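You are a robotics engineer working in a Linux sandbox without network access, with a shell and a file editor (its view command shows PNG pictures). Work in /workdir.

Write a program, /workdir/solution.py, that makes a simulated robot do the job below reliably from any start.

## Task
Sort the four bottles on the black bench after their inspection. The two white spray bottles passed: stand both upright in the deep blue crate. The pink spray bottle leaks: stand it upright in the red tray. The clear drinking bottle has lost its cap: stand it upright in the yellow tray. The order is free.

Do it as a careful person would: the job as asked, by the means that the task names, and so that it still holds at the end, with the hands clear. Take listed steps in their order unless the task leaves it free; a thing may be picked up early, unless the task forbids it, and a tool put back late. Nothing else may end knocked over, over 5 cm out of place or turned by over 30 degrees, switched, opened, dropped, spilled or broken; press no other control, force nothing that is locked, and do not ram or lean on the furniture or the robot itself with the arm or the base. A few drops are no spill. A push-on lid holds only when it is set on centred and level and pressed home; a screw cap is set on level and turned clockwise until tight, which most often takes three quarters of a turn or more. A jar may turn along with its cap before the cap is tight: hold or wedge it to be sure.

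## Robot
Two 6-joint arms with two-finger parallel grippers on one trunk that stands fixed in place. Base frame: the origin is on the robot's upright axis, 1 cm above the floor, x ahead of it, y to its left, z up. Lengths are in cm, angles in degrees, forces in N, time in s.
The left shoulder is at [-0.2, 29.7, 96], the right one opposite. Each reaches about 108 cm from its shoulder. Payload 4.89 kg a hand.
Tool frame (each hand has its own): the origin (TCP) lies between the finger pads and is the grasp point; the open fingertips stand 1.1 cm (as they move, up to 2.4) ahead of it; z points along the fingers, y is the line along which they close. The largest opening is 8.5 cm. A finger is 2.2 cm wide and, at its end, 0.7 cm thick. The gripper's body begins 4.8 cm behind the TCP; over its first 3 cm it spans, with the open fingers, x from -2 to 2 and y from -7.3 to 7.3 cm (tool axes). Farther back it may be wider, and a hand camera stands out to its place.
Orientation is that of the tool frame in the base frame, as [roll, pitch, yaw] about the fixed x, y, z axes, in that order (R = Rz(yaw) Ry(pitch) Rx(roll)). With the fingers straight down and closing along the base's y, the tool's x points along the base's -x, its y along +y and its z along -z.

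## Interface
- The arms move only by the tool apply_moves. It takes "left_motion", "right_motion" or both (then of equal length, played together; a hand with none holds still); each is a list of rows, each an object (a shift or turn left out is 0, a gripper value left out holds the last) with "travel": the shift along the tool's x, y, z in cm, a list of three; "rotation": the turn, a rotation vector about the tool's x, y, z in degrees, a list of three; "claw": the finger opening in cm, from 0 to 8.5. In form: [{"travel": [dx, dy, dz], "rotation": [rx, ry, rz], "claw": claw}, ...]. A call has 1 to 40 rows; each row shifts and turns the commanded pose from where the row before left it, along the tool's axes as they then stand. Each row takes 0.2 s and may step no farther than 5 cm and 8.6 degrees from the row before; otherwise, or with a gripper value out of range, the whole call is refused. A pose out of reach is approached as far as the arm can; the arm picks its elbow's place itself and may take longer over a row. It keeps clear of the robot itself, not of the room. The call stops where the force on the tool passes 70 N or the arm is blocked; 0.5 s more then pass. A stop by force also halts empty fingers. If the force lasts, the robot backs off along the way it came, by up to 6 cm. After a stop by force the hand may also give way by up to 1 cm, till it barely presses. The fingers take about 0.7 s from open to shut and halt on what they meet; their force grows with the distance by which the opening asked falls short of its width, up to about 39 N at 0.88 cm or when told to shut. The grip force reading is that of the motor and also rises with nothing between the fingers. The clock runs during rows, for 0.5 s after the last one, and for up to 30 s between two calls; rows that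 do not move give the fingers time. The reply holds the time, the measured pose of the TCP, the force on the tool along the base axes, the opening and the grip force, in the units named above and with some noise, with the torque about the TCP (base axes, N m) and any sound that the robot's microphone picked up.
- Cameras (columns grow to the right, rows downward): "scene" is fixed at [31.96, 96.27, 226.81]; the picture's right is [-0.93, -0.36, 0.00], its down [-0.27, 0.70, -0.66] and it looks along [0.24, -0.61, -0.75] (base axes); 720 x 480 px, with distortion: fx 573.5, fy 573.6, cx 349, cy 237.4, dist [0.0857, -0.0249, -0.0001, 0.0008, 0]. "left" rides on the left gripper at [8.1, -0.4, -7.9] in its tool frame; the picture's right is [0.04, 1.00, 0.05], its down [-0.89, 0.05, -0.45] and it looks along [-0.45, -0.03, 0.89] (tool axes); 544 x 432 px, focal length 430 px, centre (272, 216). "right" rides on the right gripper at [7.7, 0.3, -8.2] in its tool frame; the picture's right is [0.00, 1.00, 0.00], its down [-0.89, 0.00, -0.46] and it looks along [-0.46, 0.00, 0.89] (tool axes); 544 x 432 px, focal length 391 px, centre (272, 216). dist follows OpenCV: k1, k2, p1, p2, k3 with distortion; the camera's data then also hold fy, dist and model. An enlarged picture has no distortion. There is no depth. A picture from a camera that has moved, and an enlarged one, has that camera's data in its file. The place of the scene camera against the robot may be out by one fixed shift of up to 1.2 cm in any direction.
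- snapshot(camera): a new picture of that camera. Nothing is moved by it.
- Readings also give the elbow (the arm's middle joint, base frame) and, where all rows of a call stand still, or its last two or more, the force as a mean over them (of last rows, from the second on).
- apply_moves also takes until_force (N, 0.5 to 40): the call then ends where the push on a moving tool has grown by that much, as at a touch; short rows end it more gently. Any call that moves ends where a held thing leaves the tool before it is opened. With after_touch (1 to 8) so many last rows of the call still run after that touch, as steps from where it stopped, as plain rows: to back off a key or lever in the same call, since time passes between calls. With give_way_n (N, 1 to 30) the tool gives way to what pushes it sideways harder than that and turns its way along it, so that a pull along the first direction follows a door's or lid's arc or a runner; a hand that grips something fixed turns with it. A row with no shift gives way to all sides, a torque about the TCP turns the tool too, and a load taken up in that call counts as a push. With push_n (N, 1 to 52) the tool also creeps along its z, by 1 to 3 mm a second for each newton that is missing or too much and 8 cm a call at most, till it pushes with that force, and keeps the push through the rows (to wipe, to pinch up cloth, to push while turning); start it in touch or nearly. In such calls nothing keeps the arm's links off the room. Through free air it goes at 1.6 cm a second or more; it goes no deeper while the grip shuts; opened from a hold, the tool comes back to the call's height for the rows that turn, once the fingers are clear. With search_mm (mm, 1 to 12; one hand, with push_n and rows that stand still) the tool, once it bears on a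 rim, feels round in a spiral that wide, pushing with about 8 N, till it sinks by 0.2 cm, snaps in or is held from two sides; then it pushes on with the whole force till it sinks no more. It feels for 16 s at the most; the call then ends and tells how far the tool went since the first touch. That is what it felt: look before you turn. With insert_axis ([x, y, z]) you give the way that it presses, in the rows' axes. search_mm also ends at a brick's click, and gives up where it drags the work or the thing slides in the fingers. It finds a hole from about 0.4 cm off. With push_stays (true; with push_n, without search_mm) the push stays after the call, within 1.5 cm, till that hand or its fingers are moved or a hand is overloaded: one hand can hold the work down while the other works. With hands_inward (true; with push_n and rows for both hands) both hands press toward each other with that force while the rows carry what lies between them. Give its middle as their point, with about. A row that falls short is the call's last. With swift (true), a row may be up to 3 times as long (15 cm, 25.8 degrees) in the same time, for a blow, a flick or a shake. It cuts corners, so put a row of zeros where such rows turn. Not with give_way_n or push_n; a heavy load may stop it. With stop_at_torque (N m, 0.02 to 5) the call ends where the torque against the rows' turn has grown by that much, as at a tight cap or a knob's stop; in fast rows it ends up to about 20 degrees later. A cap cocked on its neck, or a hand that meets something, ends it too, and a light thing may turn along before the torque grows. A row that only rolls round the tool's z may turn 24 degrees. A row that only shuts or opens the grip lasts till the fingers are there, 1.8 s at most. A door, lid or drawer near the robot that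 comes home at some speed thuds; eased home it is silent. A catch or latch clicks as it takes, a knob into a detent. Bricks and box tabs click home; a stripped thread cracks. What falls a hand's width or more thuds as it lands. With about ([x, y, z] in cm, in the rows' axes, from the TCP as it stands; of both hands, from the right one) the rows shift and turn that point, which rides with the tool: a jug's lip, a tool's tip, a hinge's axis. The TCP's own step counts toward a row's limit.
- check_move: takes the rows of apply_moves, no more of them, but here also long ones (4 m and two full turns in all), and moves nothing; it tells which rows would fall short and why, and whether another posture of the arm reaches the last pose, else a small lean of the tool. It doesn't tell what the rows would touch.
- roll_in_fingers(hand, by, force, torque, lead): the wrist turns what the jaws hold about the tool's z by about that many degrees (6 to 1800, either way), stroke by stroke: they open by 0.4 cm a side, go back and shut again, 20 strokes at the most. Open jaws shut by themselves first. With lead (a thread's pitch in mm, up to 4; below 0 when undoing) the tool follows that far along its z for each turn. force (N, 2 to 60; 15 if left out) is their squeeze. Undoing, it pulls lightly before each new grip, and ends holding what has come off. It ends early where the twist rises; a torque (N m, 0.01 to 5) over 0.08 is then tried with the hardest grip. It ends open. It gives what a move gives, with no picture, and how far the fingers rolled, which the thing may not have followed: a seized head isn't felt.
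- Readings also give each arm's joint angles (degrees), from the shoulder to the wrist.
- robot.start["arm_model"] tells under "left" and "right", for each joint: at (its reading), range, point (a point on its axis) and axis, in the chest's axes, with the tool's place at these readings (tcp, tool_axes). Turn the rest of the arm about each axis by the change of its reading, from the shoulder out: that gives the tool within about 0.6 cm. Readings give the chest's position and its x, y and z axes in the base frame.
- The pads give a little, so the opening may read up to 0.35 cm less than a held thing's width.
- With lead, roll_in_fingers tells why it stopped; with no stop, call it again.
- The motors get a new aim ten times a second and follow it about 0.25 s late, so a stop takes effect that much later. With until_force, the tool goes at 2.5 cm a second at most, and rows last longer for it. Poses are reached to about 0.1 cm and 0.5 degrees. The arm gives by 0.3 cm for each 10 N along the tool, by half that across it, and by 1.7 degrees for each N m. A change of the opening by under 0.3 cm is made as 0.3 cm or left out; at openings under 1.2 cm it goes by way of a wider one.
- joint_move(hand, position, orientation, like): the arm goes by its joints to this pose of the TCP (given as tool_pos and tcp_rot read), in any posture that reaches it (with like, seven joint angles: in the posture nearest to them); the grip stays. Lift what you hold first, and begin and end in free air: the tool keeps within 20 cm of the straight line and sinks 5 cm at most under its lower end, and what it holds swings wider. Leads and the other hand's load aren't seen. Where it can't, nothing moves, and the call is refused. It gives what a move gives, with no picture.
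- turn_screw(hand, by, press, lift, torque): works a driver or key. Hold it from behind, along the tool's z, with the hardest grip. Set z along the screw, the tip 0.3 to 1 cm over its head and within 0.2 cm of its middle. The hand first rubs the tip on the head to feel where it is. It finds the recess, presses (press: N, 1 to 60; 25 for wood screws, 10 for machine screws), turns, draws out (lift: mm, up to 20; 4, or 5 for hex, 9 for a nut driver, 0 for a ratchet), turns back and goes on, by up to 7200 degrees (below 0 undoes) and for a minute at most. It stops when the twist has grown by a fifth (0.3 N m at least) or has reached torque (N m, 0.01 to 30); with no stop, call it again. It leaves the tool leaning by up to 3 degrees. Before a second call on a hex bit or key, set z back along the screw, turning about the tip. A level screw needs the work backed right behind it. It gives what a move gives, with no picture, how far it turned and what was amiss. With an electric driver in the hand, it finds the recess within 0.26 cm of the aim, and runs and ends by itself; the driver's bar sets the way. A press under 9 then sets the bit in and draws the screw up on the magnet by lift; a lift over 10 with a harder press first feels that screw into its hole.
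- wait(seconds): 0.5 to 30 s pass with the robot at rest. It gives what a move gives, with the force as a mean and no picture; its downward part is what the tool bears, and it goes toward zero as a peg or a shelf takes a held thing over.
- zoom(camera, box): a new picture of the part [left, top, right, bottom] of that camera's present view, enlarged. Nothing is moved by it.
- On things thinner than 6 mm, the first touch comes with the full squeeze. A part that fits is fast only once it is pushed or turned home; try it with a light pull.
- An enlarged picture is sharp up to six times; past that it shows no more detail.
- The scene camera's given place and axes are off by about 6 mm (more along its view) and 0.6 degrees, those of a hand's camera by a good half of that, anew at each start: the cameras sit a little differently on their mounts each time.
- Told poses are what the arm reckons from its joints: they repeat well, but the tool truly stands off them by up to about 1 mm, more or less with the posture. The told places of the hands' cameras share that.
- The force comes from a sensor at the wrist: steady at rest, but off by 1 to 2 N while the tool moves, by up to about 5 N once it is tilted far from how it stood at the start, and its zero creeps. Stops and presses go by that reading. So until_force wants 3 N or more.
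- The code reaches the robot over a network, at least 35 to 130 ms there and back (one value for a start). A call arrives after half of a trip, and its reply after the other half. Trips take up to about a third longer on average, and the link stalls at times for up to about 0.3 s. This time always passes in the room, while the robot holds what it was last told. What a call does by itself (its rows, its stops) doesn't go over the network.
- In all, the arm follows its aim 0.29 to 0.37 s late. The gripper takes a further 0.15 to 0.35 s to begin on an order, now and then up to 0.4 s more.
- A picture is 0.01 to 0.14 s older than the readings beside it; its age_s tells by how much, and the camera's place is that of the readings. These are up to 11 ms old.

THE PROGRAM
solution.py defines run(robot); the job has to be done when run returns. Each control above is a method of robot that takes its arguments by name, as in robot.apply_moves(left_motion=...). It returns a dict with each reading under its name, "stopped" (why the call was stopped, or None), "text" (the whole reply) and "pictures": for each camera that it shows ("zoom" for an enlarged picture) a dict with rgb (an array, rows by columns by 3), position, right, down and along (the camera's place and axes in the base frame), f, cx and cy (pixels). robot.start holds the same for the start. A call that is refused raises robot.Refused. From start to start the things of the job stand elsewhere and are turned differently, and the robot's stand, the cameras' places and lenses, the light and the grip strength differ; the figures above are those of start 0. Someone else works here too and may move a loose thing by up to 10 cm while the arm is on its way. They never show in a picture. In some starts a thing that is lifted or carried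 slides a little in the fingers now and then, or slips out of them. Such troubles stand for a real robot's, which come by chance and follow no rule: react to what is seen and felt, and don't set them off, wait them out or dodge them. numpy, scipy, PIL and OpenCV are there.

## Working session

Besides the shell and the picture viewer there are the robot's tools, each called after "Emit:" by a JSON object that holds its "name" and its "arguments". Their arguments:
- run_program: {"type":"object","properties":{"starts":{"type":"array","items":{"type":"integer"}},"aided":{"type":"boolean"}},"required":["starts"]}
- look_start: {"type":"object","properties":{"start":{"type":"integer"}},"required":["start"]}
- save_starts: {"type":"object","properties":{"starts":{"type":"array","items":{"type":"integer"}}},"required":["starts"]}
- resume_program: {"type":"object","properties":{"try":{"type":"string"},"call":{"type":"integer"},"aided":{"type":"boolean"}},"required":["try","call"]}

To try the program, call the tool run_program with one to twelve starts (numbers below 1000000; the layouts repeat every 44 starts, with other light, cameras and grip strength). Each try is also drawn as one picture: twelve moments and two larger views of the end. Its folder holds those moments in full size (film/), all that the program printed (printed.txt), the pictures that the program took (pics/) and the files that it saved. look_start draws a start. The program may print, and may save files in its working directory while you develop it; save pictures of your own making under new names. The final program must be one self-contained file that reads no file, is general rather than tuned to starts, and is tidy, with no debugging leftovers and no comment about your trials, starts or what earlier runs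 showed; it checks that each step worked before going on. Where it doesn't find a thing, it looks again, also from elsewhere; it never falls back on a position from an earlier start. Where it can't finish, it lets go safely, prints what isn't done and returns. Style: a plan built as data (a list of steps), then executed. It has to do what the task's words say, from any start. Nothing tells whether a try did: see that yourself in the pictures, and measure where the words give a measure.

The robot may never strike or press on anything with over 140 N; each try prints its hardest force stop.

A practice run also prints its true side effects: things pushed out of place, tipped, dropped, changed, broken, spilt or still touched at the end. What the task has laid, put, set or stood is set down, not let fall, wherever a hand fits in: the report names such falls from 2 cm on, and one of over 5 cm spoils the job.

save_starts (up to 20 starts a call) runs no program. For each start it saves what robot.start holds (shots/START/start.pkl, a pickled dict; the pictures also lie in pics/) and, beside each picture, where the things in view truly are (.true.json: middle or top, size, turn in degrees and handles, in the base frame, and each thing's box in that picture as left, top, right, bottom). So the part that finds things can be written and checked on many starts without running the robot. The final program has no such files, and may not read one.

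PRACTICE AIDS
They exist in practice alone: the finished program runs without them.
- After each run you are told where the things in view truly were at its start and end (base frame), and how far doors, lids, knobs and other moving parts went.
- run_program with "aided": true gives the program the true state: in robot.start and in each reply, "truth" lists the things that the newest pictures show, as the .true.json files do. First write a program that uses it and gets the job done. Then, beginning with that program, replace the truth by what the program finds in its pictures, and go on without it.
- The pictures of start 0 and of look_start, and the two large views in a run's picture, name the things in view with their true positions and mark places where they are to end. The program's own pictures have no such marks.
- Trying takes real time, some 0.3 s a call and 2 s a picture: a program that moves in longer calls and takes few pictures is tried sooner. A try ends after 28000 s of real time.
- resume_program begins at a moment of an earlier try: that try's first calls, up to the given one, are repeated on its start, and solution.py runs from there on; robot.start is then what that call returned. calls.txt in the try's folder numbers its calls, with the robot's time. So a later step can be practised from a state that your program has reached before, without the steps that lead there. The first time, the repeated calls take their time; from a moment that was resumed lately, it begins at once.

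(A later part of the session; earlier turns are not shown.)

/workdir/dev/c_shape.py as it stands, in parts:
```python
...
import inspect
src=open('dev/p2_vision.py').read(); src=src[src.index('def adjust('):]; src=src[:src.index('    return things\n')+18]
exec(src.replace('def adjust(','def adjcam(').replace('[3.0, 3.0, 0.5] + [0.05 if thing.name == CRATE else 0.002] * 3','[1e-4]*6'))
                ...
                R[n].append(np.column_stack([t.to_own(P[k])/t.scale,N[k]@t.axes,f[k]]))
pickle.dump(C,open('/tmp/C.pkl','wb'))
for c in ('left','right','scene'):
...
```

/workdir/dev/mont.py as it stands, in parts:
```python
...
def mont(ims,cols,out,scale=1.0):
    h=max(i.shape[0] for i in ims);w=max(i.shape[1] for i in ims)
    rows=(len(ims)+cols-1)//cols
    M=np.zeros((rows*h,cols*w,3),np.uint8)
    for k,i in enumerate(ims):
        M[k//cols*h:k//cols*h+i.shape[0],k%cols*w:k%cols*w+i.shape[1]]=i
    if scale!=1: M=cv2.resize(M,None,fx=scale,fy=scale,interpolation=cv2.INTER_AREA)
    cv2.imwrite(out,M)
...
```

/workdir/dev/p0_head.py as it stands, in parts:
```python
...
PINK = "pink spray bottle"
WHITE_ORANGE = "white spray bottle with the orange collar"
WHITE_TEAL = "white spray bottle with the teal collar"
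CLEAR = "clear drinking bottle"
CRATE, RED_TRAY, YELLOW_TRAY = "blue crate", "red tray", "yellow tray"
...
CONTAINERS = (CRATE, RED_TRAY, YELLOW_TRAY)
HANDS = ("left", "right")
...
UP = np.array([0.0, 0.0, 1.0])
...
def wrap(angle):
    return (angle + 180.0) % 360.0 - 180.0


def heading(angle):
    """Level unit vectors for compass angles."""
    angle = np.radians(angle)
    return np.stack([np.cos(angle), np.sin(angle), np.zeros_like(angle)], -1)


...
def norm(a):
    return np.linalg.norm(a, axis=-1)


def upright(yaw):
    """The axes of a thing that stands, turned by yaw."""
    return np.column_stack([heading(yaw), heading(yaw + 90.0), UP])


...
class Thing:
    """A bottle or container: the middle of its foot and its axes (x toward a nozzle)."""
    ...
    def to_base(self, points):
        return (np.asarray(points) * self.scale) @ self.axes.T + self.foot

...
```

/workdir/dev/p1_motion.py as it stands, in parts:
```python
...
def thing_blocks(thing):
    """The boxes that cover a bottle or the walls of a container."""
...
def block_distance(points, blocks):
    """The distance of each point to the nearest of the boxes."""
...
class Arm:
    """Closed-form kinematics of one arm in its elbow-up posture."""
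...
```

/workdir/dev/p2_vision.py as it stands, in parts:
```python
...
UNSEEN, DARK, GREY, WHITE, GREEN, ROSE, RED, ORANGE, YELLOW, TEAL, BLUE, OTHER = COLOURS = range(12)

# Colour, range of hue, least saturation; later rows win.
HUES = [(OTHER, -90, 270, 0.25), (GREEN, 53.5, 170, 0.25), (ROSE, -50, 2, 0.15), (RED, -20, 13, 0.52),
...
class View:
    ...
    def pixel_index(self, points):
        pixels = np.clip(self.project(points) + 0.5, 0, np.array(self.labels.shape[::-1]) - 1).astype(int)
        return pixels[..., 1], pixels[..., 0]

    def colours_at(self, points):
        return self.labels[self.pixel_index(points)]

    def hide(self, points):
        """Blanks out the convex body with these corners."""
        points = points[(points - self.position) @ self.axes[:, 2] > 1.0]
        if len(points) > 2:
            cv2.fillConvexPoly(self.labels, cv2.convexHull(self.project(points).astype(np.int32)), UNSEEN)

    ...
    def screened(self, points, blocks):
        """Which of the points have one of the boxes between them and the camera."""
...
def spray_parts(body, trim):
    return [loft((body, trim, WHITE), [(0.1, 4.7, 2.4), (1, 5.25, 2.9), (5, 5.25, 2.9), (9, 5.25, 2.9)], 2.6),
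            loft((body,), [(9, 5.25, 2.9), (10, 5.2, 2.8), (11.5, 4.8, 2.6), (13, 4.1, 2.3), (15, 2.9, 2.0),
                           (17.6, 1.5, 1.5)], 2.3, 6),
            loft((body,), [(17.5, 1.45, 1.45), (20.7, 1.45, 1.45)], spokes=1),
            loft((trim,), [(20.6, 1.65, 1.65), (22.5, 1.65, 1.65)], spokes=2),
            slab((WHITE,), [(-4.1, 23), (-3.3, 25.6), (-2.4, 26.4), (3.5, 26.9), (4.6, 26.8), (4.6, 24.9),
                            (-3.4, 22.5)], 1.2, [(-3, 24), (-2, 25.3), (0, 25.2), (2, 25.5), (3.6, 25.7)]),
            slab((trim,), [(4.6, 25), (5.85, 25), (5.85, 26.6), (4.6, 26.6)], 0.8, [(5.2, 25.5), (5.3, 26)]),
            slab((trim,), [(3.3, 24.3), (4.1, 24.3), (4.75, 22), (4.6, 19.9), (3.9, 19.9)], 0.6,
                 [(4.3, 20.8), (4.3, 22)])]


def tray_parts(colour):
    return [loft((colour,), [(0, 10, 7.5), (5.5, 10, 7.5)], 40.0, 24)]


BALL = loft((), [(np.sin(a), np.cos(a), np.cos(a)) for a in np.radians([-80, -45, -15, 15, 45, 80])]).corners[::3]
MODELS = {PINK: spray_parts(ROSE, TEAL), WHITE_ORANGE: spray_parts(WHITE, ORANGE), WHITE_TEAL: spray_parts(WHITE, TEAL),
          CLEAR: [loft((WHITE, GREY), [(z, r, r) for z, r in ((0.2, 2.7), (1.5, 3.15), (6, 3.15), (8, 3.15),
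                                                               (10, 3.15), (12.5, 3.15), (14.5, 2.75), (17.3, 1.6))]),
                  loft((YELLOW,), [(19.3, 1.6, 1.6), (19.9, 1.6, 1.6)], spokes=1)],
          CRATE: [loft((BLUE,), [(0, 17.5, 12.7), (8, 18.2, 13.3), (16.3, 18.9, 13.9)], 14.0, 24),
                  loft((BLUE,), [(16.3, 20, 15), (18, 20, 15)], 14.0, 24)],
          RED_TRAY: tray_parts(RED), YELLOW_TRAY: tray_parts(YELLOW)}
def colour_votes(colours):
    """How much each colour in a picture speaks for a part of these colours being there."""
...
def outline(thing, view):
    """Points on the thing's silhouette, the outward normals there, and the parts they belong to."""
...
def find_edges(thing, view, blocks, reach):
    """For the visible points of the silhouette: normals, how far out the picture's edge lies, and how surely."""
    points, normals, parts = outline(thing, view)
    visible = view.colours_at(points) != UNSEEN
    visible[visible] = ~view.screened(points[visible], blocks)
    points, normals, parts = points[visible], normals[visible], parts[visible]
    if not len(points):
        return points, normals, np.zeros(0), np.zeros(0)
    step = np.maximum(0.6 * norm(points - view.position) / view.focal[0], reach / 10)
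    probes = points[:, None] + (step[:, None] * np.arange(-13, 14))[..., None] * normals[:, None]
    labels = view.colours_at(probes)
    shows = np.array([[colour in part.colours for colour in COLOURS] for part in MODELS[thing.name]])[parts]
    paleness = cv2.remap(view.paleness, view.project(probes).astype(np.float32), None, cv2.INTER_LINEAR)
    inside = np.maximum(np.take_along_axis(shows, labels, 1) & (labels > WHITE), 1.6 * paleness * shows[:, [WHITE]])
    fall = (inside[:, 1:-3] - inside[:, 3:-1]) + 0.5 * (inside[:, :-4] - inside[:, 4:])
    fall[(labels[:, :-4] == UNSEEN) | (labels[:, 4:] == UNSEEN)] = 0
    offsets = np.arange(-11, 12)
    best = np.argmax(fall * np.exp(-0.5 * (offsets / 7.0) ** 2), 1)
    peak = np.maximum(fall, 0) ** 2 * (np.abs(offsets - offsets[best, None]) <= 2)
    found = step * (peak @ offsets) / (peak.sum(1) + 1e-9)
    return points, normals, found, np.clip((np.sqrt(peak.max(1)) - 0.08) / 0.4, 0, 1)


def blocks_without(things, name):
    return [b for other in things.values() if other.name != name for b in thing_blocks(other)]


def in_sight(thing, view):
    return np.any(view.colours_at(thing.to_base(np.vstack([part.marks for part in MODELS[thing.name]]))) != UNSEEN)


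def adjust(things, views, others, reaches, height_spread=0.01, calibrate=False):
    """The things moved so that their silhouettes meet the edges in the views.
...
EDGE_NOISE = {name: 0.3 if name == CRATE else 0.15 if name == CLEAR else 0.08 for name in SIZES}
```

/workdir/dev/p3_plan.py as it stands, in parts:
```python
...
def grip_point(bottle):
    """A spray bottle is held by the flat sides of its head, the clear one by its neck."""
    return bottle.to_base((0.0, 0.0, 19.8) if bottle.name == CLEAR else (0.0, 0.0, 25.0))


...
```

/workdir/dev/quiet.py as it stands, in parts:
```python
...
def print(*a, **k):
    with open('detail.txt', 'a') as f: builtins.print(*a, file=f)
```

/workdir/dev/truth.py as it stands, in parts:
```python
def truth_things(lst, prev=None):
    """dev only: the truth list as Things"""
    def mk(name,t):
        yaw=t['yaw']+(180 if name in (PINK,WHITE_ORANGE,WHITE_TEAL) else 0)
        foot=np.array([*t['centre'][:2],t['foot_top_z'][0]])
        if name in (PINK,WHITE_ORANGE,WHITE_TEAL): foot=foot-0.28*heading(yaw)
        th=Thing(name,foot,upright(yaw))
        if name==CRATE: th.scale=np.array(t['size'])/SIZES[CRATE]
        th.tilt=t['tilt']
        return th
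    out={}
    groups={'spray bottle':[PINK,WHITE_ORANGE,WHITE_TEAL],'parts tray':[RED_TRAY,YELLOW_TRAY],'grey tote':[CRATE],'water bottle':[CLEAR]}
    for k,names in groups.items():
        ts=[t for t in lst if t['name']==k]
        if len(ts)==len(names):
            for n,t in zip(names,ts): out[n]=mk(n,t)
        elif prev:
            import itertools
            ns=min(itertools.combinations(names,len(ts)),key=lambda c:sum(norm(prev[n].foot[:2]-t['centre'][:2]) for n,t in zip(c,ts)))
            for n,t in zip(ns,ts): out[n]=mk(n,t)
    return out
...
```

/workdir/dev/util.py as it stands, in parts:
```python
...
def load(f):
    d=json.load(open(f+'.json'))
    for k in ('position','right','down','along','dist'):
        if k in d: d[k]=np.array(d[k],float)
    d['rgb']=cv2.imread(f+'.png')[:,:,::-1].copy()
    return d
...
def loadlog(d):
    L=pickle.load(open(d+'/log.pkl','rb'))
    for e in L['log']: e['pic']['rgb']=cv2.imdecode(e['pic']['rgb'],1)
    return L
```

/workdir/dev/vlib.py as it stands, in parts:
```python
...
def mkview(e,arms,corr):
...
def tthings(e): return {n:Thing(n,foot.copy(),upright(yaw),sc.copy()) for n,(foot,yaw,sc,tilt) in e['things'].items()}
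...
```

View /workdir/dev/v.png

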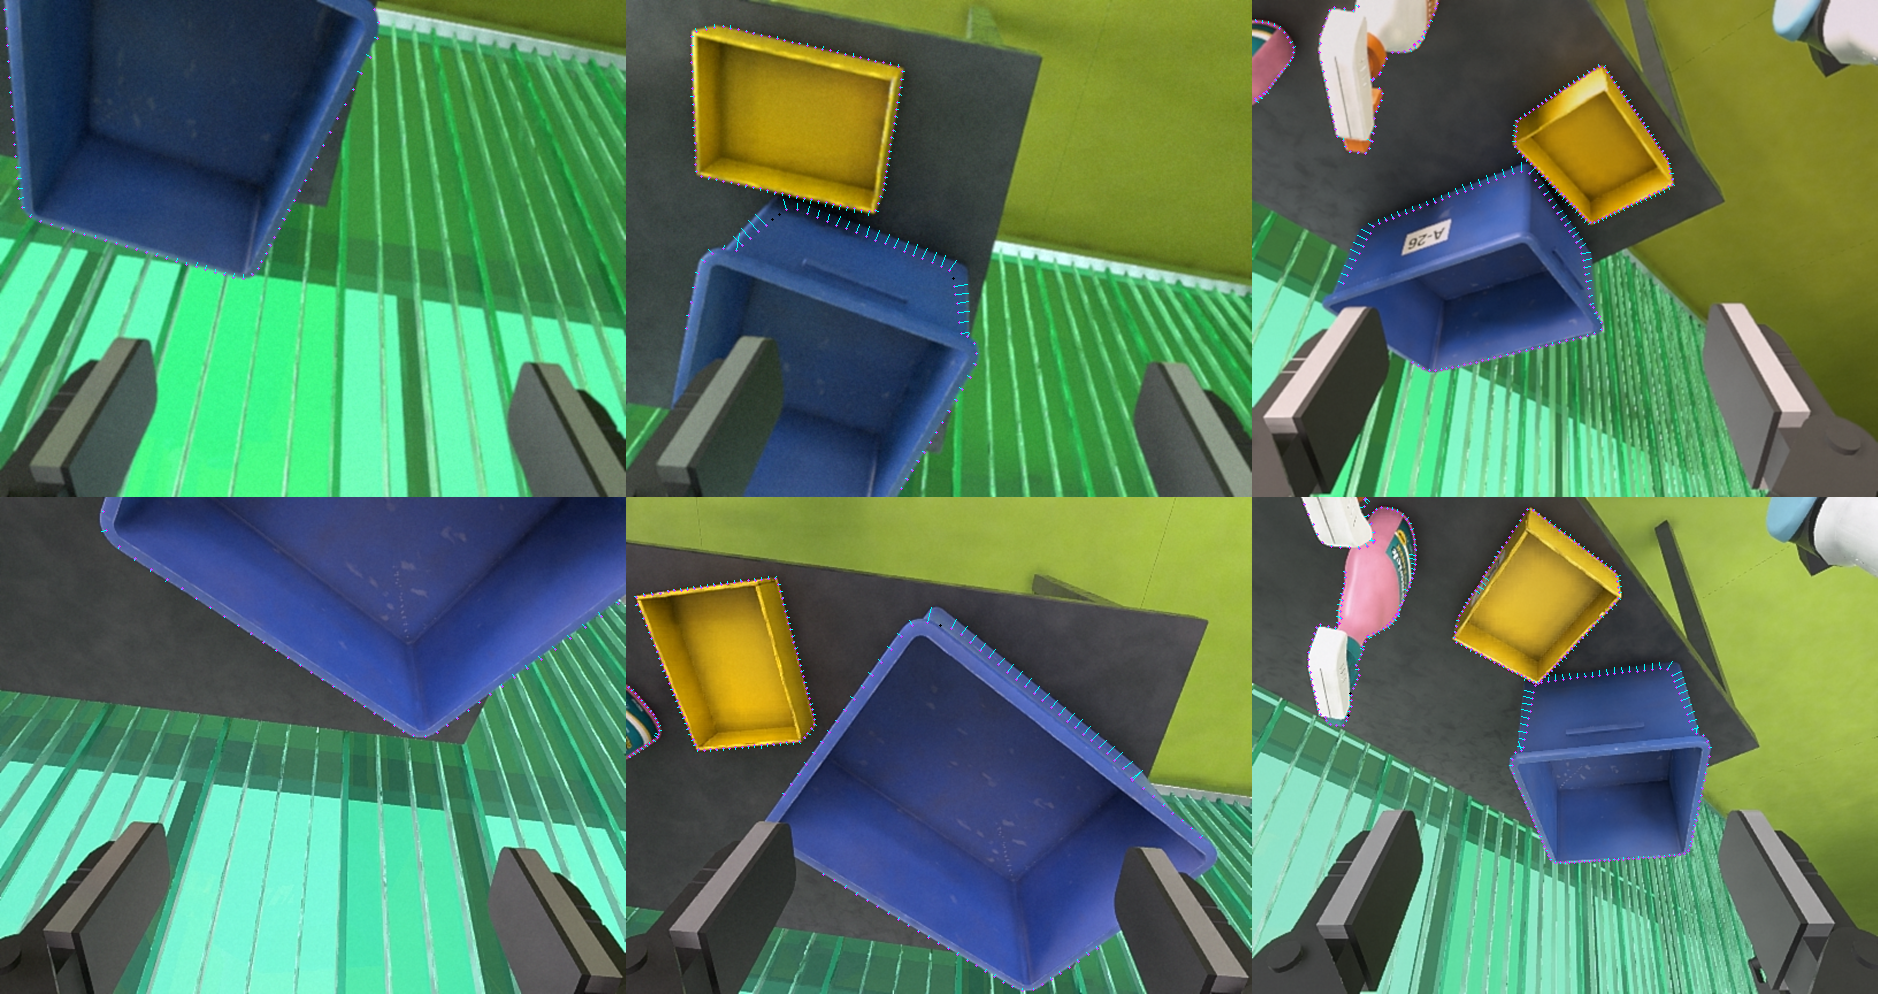

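```bash
cd /workdir && python3 - <<'E'
s=open('dev/p2_vision.py').read()
s=s.replace("[(0, 17.5, 12.7), (8, 18.2, 13.3), (16.3, 18.9, 13.9)], 14.0","[(0, 19.2, 14.2), (8, 19.2, 14.2), (16.3, 19.2, 14.2)], 30.0")
s=s.replace("(5.5, 10, 7.5)], 40.0","(5.5, 10, 7.5)], 200.0")
s=s.replace("""    step = np.maximum(0.6 * norm(points - view.position) / view.focal[0], reach / 10)
""","""    pixel = norm(points - view.position) / view.focal[0]
    step = np.maximum(0.6 * pixel, reach / 10)
""").replace("(peak.sum(1) + 1e-9)\n","(peak.sum(1) + 1e-9) - BLUR_BIAS * pixel\n")
s=s.replace("# Colour, range","BLUR_BIAS = 0.5       # blur makes bright and coloured things look larger by so many pixels\n\n# Colour, range")
s=s.replace("[(0.1, 4.7, 2.4), (1, 5.25, 2.9), (5, 5.25, 2.9), (9, 5.25, 2.9)], 2.6)","[(0, 4.7, 2.4), (1, 5.28, 2.9), (5, 5.28, 2.9), (9, 5.28, 2.9)], 2.6)")
s=s.replace("""[(9, 5.25, 2.9), (10, 5.2, 2.8), (11.5, 4.8, 2.6), (13, 4.1, 2.3), (15, 2.9, 2.0),
                           (17.6, 1.5, 1.5)], 2.3, 6)""","""[(9, 5.28, 2.9), (10, 5.25, 2.87), (11.5, 4.8, 2.65), (13, 4.0, 2.3), (15, 2.9, 2.0),
                           (17.7, 1.45, 1.45)], 2.5, 6)""")
s=s.replace("[(17.5, 1.45, 1.45), (20.7, 1.45, 1.45)]","[(17.5, 1.4, 1.4), (20.7, 1.4, 1.4)]")
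s=s.replace("(20.6, 1.65, 1.65), (22.5, 1.65, 1.65)","(20.6, 1.6, 1.6), (22.5, 1.6, 1.6)")
s=s.replace("""[(-4.1, 23), (-3.3, 25.6), (-2.4, 26.4), (3.5, 26.9), (4.6, 26.8), (4.6, 24.9),
                            (-3.4, 22.5)], 1.2,""","""[(-3.95, 23.1), (-3.2, 25.6), (-2.4, 26.5), (3.5, 26.95), (4.6, 26.8), (4.6, 24.9),
                            (-3.4, 22.6)], 1.13,""")
s=s.replace("((0.2, 2.7), (1.5, 3.15), (6, 3.15), (8, 3.15),","((0, 2.75), (1.5, 3.1), (6, 3.15), (8, 3.2),").replace("(10, 3.15), (12.5, 3.15), (14.5, 2.75), (17.3, 1.6))","(10, 3.2), (12.5, 3.15), (14.5, 2.75), (17.4, 1.7))")
s=s.replace("[(19.3, 1.6, 1.6), (19.9, 1.6, 1.6)]","[(19.5, 1.55, 1.55), (19.9, 1.55, 1.55)]")
open('dev/p2_vision.py','w').write(s)
E
python3 dev/c_shape.py
```

```text
left [ 0.11 -0.01  0.02 -0.05 -0.06 -0.09] [0.19 0.15 0.4  0.16 0.21 0.13]
right [-0.06 -0.02 -0.14 -0.23 -0.06 -0.01] [0.18 0.18 0.36 0.2  0.24 0.16]
scene [ 0.13 -0.17 -0.31 -0.04 -0.02 -0.06] [0.37 0.38 0.76 0.27 0.23 0.31]
white
  z -1.0  0.01(83)  0.04(158)  0.01(348) -0.01(122) -0.01(38)
  z  0.5  0.08(121)  0.03(361)  0.01(680) -0.01(278) -0.01(94)
  z  1.5  0.03(134) -0.01(515) -0.05(473) -0.04(475) -0.03(190)
  z  9.0  0.08(153)  0.05(371)  0.02(574)  0.02(390) -0.01(177)
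  z 11.0  0.03(37)  0.01(163) -0.03(222) -0.01(190) -0.02(68)
  z 13.0  0.02(20) -0.01(137) -0.04(169) -0.05(141) -0.01(48)
  z 15.0  0.06(29)  0.05(163)  0.16(149)  0.02(149)  0.00(52)
  z 17.5 -0.12(107) -0.06(150) -0.02(289) -0.04(146) -0.08(93)
  z 20.6  0.01(103) -0.05(170)  0.01(128) -0.11(125) -0.11(73)
  z 22.4 -0.02(30) -0.09(108) -0.09(245) -0.08(146) -0.06(146)
  z 24.0 -0.15(78) -0.16(48) -0.04(258) -0.06(66) -0.01(35)
  z 25.5 -0.04(131) -0.12(74) -0.01(835)  0.01(91)  0.07(132)
clear
  z -1.0 -0.06(63) -0.01(210) -0.04(116) -0.05(203) -0.04(48)
  z  0.5 -0.07(38) -0.02(86) -0.12(50) -0.06(105) -0.06(34)
  z  2.0 -0.10(46) -0.07(173) -0.20(73) -0.10(172) -0.03(66)
  z  6.0  0.00(57)  0.02(248) -0.03(116) -0.01(215)  0.03(52)
  z 10.0 -0.00(39)  0.04(195)  0.01(83) -0.00(182)  0.02(44)
  z 13.0  0.09(27) -0.01(91)  0.01(59) -0.00(96)  0.05(31)
  z 15.0  0.13(62)  0.08(144)  0.06(98)  0.09(172)  0.13(53)
  z 18.0 -0.26(39) -0.21(148) -0.25(87) -0.25(164) -0.28(37)
tray
  z -1.0  0.06(820) -0.10(23)  0.00(2544) -0.06(34)  0.07(1277)
  z  0.3  0.02(86)  0.01(228) -0.02(273)  0.02(312) -0.02(75)
  z  5.2  0.04(1350) -0.13(31)  0.01(3107) -0.14(27) -0.03(930)
crate
  z -1.0 -0.46(199) -0.71(22) -0.53(1105) -0.69(46) -0.41(725)
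  z  0.3 -0.46(7) -0.56(87) -0.51(122) -0.61(164) -0.50(24)
  z  8.0 -0.36(7) -0.52(68) -0.37(87) -0.54(121) -0.44(15)
  z 16.2 -0.20(4) -0.03(17) -0.10(94) -0.03(46) -0.02(29)
  z 17.0 -0.25(413) -0.09(62) -0.16(841) -0.02(50) -0.18(147)
```

```bash
cd /workdir && python3 - <<'E'
s=open('dev/p2_vision.py').read()
s=s.replace("[(0, 19.2, 14.2), (8, 19.2, 14.2), (16.3, 19.2, 14.2)]","[(0, 18.65, 13.6), (8, 18.7, 13.65), (16.3, 18.75, 13.7)]")
s=s.replace("[(16.3, 20, 15), (18, 20, 15)], 14.0","[(16.3, 19.85, 14.9), (17.9, 19.85, 14.9)], 16.0")
s=s.replace("[(19.5, 1.55, 1.55), (19.9, 1.55, 1.55)]","[(19.5, 1.45, 1.45), (19.8, 1.45, 1.45)]")
s+='''

def likeness(thing, views, others):
    """How well the views bear the thing out, up to 1: by its body's colour, its trim and its outline."""
    parts = MODELS[thing.name]
    blocks = blocks_without(others, thing.name)
    tallies = {"body": [0.0] * 4, "outline": [0.0] * 8}
    for view in (view for view in views if in_sight(thing, view)):
        for part in parts:
            marks = thing.to_base(part.marks)
            colours = view.colours_at(marks[~view.screened(marks, blocks)])
            colours = colours[colours != UNSEEN]
            if part.colours in ((TEAL,), (ORANGE,)):
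                colours = colours[~np.isin(colours, (WHITE, GREY, ROSE))]
                tallies.setdefault("trim", [0.0]).extend(1.5 * (colours == part.colours[0]))
            else:
                tallies["body"].extend(colour_votes(part.colours)[colours])
        points, _, found, sureness = find_edges(thing, view, blocks, 1.0)
        tolerance = 0.2 + EDGE_NOISE[thing.name] + norm(points - view.position) / view.focal[0]
        tallies["outline"].extend(np.sqrt(sureness) * (np.abs(found) < tolerance))
    likeness.last = {k: round(float(np.mean(v)), 2) for k, v in tallies.items()}
    return min(np.mean(tally) for tally in tallies.values())


class Ballot:
    """What colours the views show at each point of a 1 cm grid over a piece of the bench."""

    def __init__(self, views, middle, half):
        self.views = views
        xs, ys = (np.arange(-size, size + 1.0) for size in half)
        self.ground = (middle + np.stack(np.meshgrid(xs, ys, [0.0], indexing="ij"), -1))[:, :, 0]
        self.layers = {}

    def colours(self, level):
        if level not in self.layers:
            self.layers[level] = np.array([view.colours_at(self.ground + level * UP) for view in self.views])
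        return self.layers[level]

    def evidence(self, colours, level):
        if (colours, level) not in self.layers:
            shown = self.colours(level)
            mean = colour_votes(colours)[shown].sum(0) / ((shown != UNSEEN).sum(0) + 1.0)
            self.layers[colours, level] = np.pad(mean.astype(np.float32), 30)
        return self.layers[colours, level]

    def candidates(self, name, postures, taken, count):
        """The places and postures that the colours speak for most, away from the taken ones."""
        rows, columns = self.ground.shape[:2]
        scores = np.zeros((len(postures), rows, columns), np.float32)
        for score, posture in zip(scores, postures):
            for part in MODELS[name]:
                for x, y, z in np.rint(posture.to_base(part.marks)).astype(int):
                    score += (self.evidence(part.colours, z)[30 + x:30 + x + rows, 30 + y:30 + y + columns]
                              / np.float32(np.sqrt(len(part.marks))))
        for thing in taken:
            scores[:, block_distance(self.ground + 3 * UP, thing_blocks(thing)) < 1.5] = -np.inf
        for _ in range(count):
            posture, row, column = np.unravel_index(np.argmax(scores), scores.shape)
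            yield replace(postures[posture], foot=postures[posture].foot + self.ground[row, column])
            scores[:, norm(self.ground - self.ground[row, column]) < 4] = -np.inf


def standing_postures(name):
    yaws = [0.0] if name == CLEAR else np.arange(0.0, 180.0, 7.5) if name in CONTAINERS else np.arange(0.0, 360.0, 15.0)
    return [Thing(name, np.zeros(3), upright(yaw)) for yaw in yaws]
'''
open('dev/p2_vision.py','w').write(s)
E
cat > /tmp/a.py <<'E'
exec(open('dev/vlib.py').read())
for d in sorted(glob.glob('runs/00[56]*')):
    L=loadlog(d); arms={h:Arm(h,L['start']) for h in HANDS}; corr={c:np.zeros(6) for c in('left','right','scene')}
    E=[e for e in L['log'] if e['tag']=='survey']
    V=[mkview(e,arms,corr) for e in E]; th=tthings(E[0])
    t=time.time(); found={}; H=98.; msg=[]
    for names in ((CRATE,RED_TRAY,YELLOW_TRAY,PINK),(WHITE_ORANGE,WHITE_TEAL,CLEAR)):
        B=Ballot(V,np.array([60,15,H]),(60,115))
        for n in names:
            cs=[]
            for c in B.candidates(n,standing_postures(n),found.values(),1 if n in CONTAINERS else 3):
                c=adjust([c],V,found,(3,2,1.2,0.7),1.0 if len(names)==4 else 0.2)[0]
                cs.append((likeness(c,V,found),c,likeness.last))
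            cs.sort(key=lambda k:-k[0]); found[n]=cs[0][1]
            wrong=[k[0] for k in cs if norm(k[1].foot-th[n].foot)>2.5]
            msg.append('%.2f'%cs[0][0]+('(%.2f)'%max(wrong) if wrong else ''))
        for k in found.values(): k.foot[2]=H
        found={k.name:k for k in adjust(list(found.values()),V,{},(3,2,1.2,0.8,0.5,0.5),2,True)}; H=found[CRATE].foot[2]
    out=list(found.values())
    print(d[9:],'%.1fs'%(time.time()-t),'dz %.2f'%(H-th[CRATE].foot[2]),' '.join('%.2f/%.0f'%(norm((o.foot-th[o.name].foot)[:2]),0 if o.name==CLEAR else wrap((o.yaw-th[o.name].yaw)*(2 if o.name in CONTAINERS else 1))) for o in out),found[CRATE].size-th[CRATE].size,'\n     ',*msg,'|',*['%.2f'%likeness(o,V,found) for o in out])
E
python3 /tmp/a.py
```

```text
start13 3.2s dz 0.05 0.10/-1 0.09/0 0.22/-0 0.09/1 0.13/0 0.07/-1 162.40/0 [ 0.15  0.16 -0.06] 
      0.96 0.90 0.73 0.68(0.00) 0.85(0.00) 0.82(0.00) 0.09(0.09) | 0.95 0.96 0.91 0.66 0.86 0.83 0.10
start4 3.8s dz -0.05 0.25/-1 0.31/-0 0.25/1 0.14/-1 0.23/0 0.19/1 0.15/0 [ 0.12 -0.14 -0.15] 
      0.93 0.89 0.79 0.80(0.11) 0.89(0.00) 0.92(0.00) 0.79(0.42) | 0.96 0.96 0.78 0.80 0.89 0.92 0.79
start5 4.6s dz 0.09 0.21/1 0.16/1 0.14/1 0.19/0 0.07/1 0.08/0 0.16/0 [ 0.31  0.19 -0.33] 
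      0.80 0.74 0.62 0.61(0.06) 0.87(0.00) 0.86(0.00) 0.82(0.57) | 0.96 0.97 0.77 0.84 0.94 0.86 0.81
start8 5.0s dz 0.39 0.23/0 0.37/-1 0.10/-1 0.28/0 0.14/0 0.19/1 0.12/0 [ 0.07  0.25 -0.38] 
      0.83 0.65 0.66 0.60(-0.08) 0.85(0.00) 0.76(0.00) 0.77(0.50) | 0.95 0.97 0.97 0.82 0.85 0.76 0.76
start0 3.3s dz -0.02 0.25/2 0.37/1 0.15/-1 0.24/-0 0.12/0 0.07/1 0.08/0 [ 0.01  0.18 -0.33] 
      0.94 0.78 0.77 0.85(-0.20) 0.89(0.00) 0.79(0.00) 0.56(0.23) | 0.96 0.93 0.90 0.85 0.90 0.81 0.58
start11 3.0s dz 0.08 0.23/-1 0.13/-1 0.35/-1 0.29/0 0.22/0 0.24/1 0.15/0 [0.12 0.   0.04] 
      0.91 0.80 0.73 0.53(0.08) 0.92(0.00) 0.82(0.15) 0.83(0.59) | 0.97 0.97 0.95 0.54 0.92 0.81 0.84
start12 3.1s dz 0.32 0.08/1 0.26/-1 0.08/-0 0.09/0 0.03/-1 0.10/-0 0.07/0 [ 0.13  0.23 -0.24] 
      0.83 0.68 0.60 0.71(-0.03) 0.86(0.00) 0.74 0.74(0.16) | 0.97 0.92 0.69 0.75 0.92 0.73 0.70
start14 6.1s dz 0.28 0.20/0 0.36/-1 0.25/-1 0.19/-1 0.25/-1 0.22/0 0.23/0 [ 0.21  0.46 -0.33] 
      0.92 0.67 0.92 0.82(0.05) 0.85(0.00) 0.88(0.00) 0.79(0.17) | 0.98 0.92 0.98 0.80 0.85 0.89 0.79
start17 5.1s dz -0.04 0.13/0 0.18/0 0.02/0 0.04/0 0.04/1 0.07/-0 0.06/0 [ 0.02  0.09 -0.16] 
      0.58 0.52 0.55 0.64(-0.09) 0.92(0.00) 0.83(0.00) 0.79(0.29) | 0.90 0.94 0.93 0.80 0.93 0.84 0.78
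start2 3.0s dz 0.04 0.14/1 0.18/0 0.16/-0 0.30/0 0.25/-0 0.10/-2 0.27/0 [-0.19  0.01 -0.09] 
      0.80 0.63 0.83 0.52(0.28) 0.92(0.00) 0.84(0.00) 0.62(0.37) | 0.89 0.94 0.97 0.70 0.93 0.84 0.61
start21 4.1s dz -0.08 0.00/1 0.06/1 0.22/-1 0.08/-0 0.09/1 0.09/1 0.10/0 [ 0.21  0.17 -0.24] 
      0.71 0.82 0.76 0.75(0.05) 0.92(0.00) 0.85(0.00) 0.79(0.16) | 0.86 0.97 0.97 0.84 0.92 0.84 0.78
start24 4.8s dz 0.33 0.35/1 0.57/-0 0.19/1 0.33/0 0.33/0 0.34/-0 0.31/0 [ 0.06  0.06 -0.39] 
      0.91 0.78 0.81 0.64(0.12) 0.89(0.00) 0.75(0.29) 0.69(0.15) | 0.98 0.96 0.98 0.79 0.88 0.75 0.71
start3 4.5s dz 0.40 0.36/1 0.39/1 0.33/0 0.42/-0 0.27/-1 0.23/1 0.23/0 [ 0.02 -0.14 -0.3 ] 
      0.82 0.77 0.82 0.72(0.03) 0.82(0.00) 0.85(0.33) 0.80(0.12) | 0.91 0.97 0.97 0.88 0.81 0.84 0.78
start6 3.2s dz 0.14 0.35/-0 0.38/0 0.29/-0 0.25/0 0.32/1 0.33/-0 0.31/0 [ 0.29  0.02 -0.21] 
      0.84 0.57 0.86 0.70(0.11) 0.92(0.00) 0.94(0.00) 0.83(0.23) | 0.91 0.91 0.96 0.77 0.68 0.95 0.81
start7 2.4s dz -0.24 0.21/1 0.28/-1 0.01/-2 0.10/-1 0.06/-1 0.03/0 0.18/0 [ 0.42 -0.16 -0.21] 
      0.76 0.53(0.53) 0.71 0.64(0.37) 0.86(0.00) 0.83(0.00) 0.71(0.12) | 0.93 0.84 0.84 0.88 0.89 0.82 0.72
start9 3.3s dz 0.05 0.21/0 0.20/-1 0.24/1 0.21/1 0.26/-0 0.24/-0 0.18/0 [ 0.26 -0.07 -0.46] 
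      0.75 0.72 0.56 0.68(0.20) 0.93(0.00) 0.80(0.00) 0.77(0.07) | 0.94 0.97 0.98 0.83 0.93 0.79 0.75
```

```bash
cd /workdir && cat >> dev/p2_vision.py <<'E'


BENCH_DEPTH = 62.5
CLUTTER_HEIGHT = 18.0


def bench_edges(ballot):
    """The direction from the bench's front to its back, and the place of its front edge along it."""
    shown = ballot.colours(0)
    evidence = np.sign(np.isin(shown, (DARK, RED, YELLOW, BLUE)).sum(0) - 3.0 * (shown == GREEN).sum(0))
    broad = cv2.morphologyEx((evidence > 0).astype(np.uint8), cv2.MORPH_OPEN, np.ones((9, 9)))
    near = cv2.dilate(broad, np.ones((13, 13))) > 0
    bins = np.arange(10.0, 150.0, 0.5)
    options = []
    for facing in np.arange(-70.0, 71.0):
        sums = np.histogram(ballot.ground[near] @ heading(facing), bins, weights=evidence[near])[0]
        sums = np.convolve(sums, np.ones(int(2 * BENCH_DEPTH)), "valid")
        options.append((sums.max(), facing, bins[np.argmax(sums)]))
    return max(options)[1:]


def foreign_map(view, things):
    """For each pixel: 1 on what is neither bench nor room nor one of the things, -1 on bench and room."""
    brightness = np.log(cv2.GaussianBlur(view.paleness, (0, 0), 1.0) + 0.08)
    rough = (cv2.morphologyEx(brightness, cv2.MORPH_GRADIENT, np.ones((5, 5))) > 0.27).astype(np.uint8)
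    rough = cv2.morphologyEx(rough, cv2.MORPH_CLOSE, cv2.getStructuringElement(cv2.MORPH_ELLIPSE, (35, 35)))
    result = np.where((rough > 0) & (view.labels != GREEN), 1.0, -1.0) * (view.labels != UNSEEN)
    for thing in things:
        for part in MODELS[thing.name]:
            view.hide((thing.to_base(part.corners)[:, None] + 0.6 * BALL[::5]).reshape(-1, 3), result)
    return result
E
python3 - <<'E'
s=open('/workdir/dev/p2_vision.py').read()
s=s.replace("def hide(self, points):","def hide(self, points, image=None):").replace("cv2.fillConvexPoly(self.labels, cv2","cv2.fillConvexPoly(self.labels if image is None else image, cv2")
open('/workdir/dev/p2_vision.py','w').write(s)
E
cat > /tmp/a.py <<'E'
exec(open('dev/vlib.py').read())
C=pickle.load(open('/tmp/C.pkl','rb')); ims=[]
for d in C:
    L=loadlog(d); arms={h:Arm(h,L['start']) for h in HANDS}
    E=[e for e in L['log'] if e['tag']=='survey']
    V=[mkview(e,arms,C[d]) for e in E]; th=tthings(E[0])
    B=Ballot(V,np.array([60,15,th[CRATE].foot[2]]),(60,115))
    facing,front=bench_edges(B)
    F=[foreign_map(v,th.values()) for v in V]
    def votes(z): return np.array([f[v.pixel_index(B.ground+z*UP)] for f,v in zip(F,V)])
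    occ=np.all([(a>0).sum(0)-3*(a<0).sum(0)>=2 for a in map(votes,(3,6,9))],0)
    a=votes(0); bare=((a<0)&np.isin(B.colours(0),(DARK,GREY))).any(0)
    im=np.zeros(occ.shape+(3,),np.uint8); im[bare]=90; im[(B.colours(0)==GREEN).any(0)]=(0,110,0); im[occ]=(0,0,255)
    dd=B.ground@heading(facing)-front; im[(abs(dd)<.5)|(abs(dd-62.5)<.5)]=(255,255,0)
    im=cv2.resize(im,None,fx=2,fy=2,interpolation=0)
    T={}
    for e in L['log']:
        for t in e['truth']:
            if t['name'] not in('spray bottle','parts tray','grey tote','water bottle'): T[tuple(t['centre'])]=t
    for c,t in T.items(): cv2.circle(im,(int((c[1]+100)*2+1),int(c[0]*2+1)),6,(255,255,255))
    cv2.putText(im,d[9:]+' %d %.0f'%(facing,front),(5,15),0,.5,(0,255,255)); ims.append(im)
print({t['name']:t['size'] for t in T.values()})
mont(ims,4,'dev/v.png')
E
python3 /tmp/a.py
```

```text
Traceback (most recent call last):
  File "/tmp/a.py", line 22, in <module>
    print({t['name']:t['size'] for t in T.values()})
                     ~^^^^^^^^
KeyError: 'size'
```

View /workdir/dev/v.png

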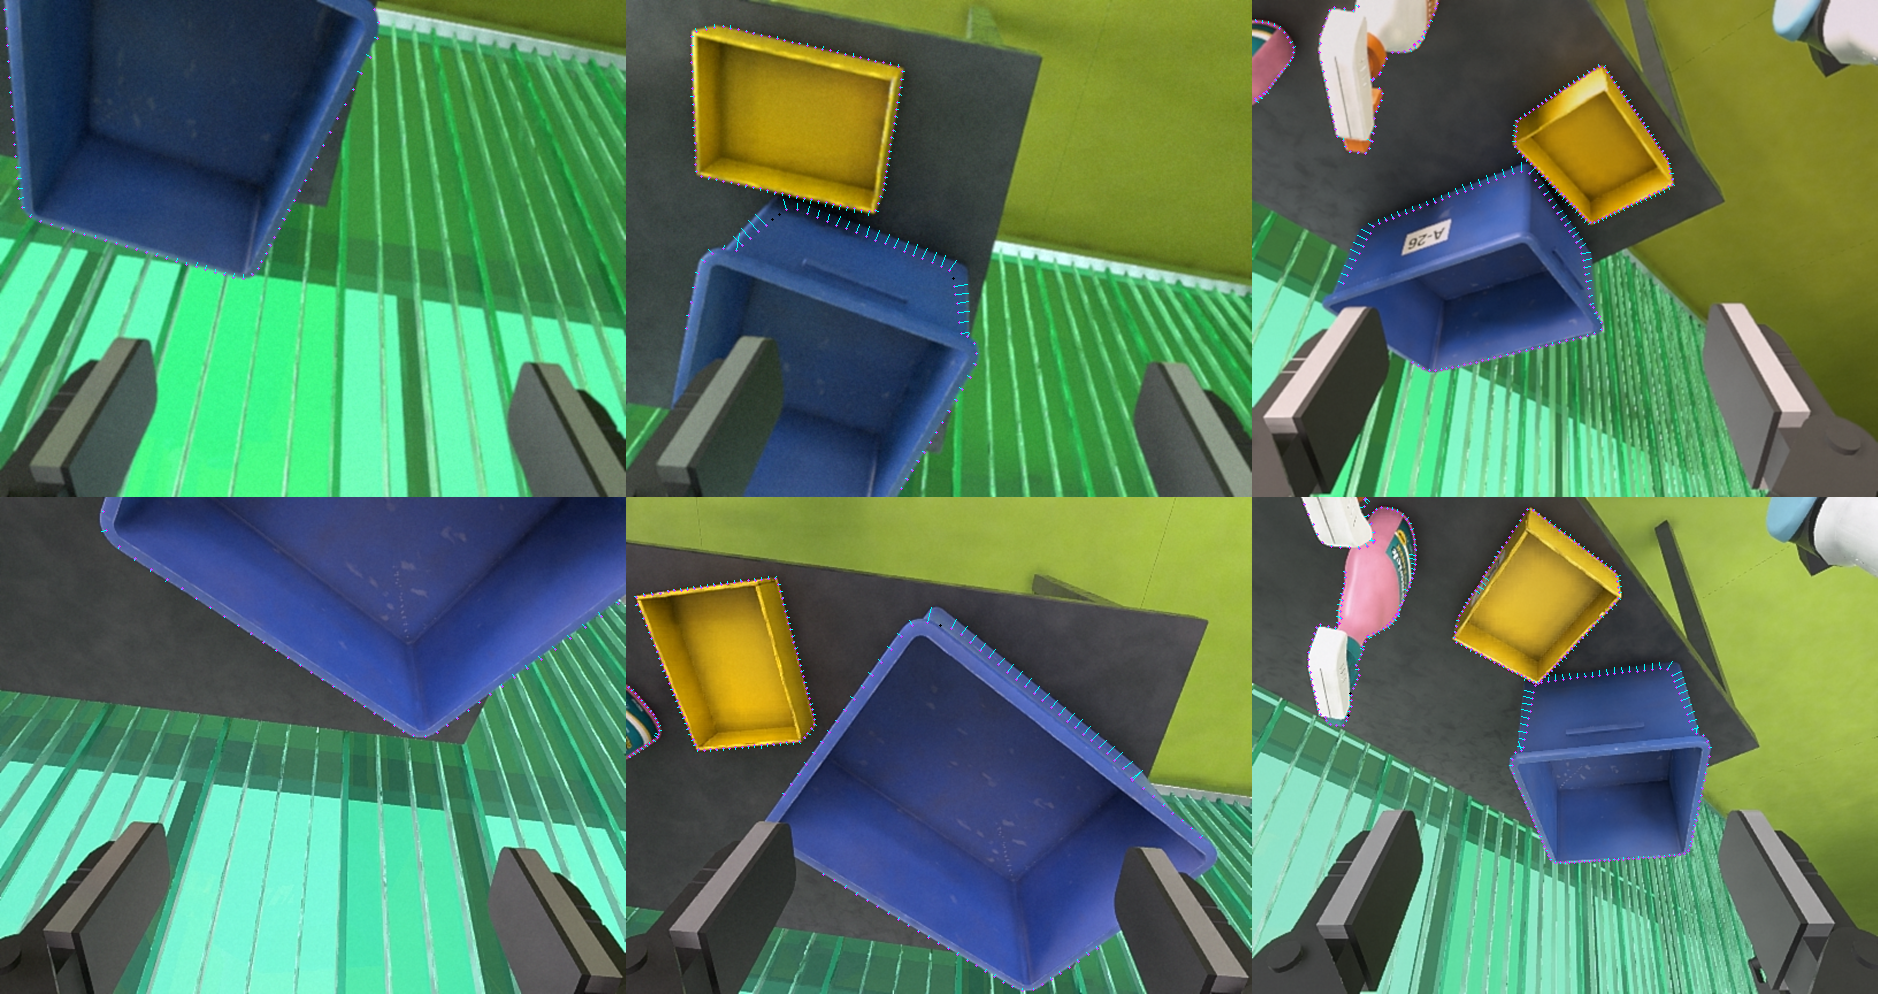

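```bash
cd /workdir && sed -i "s/t\['size'\] for/t.get('size') for/" /tmp/a.py && python3 /tmp/a.py
```

```text
{'spray bottle trigger': None, 'third spray bottle trigger': None, 'second spray bottle trigger': None, 'tool holder': [6.2, 6.2, 15.3]}
```

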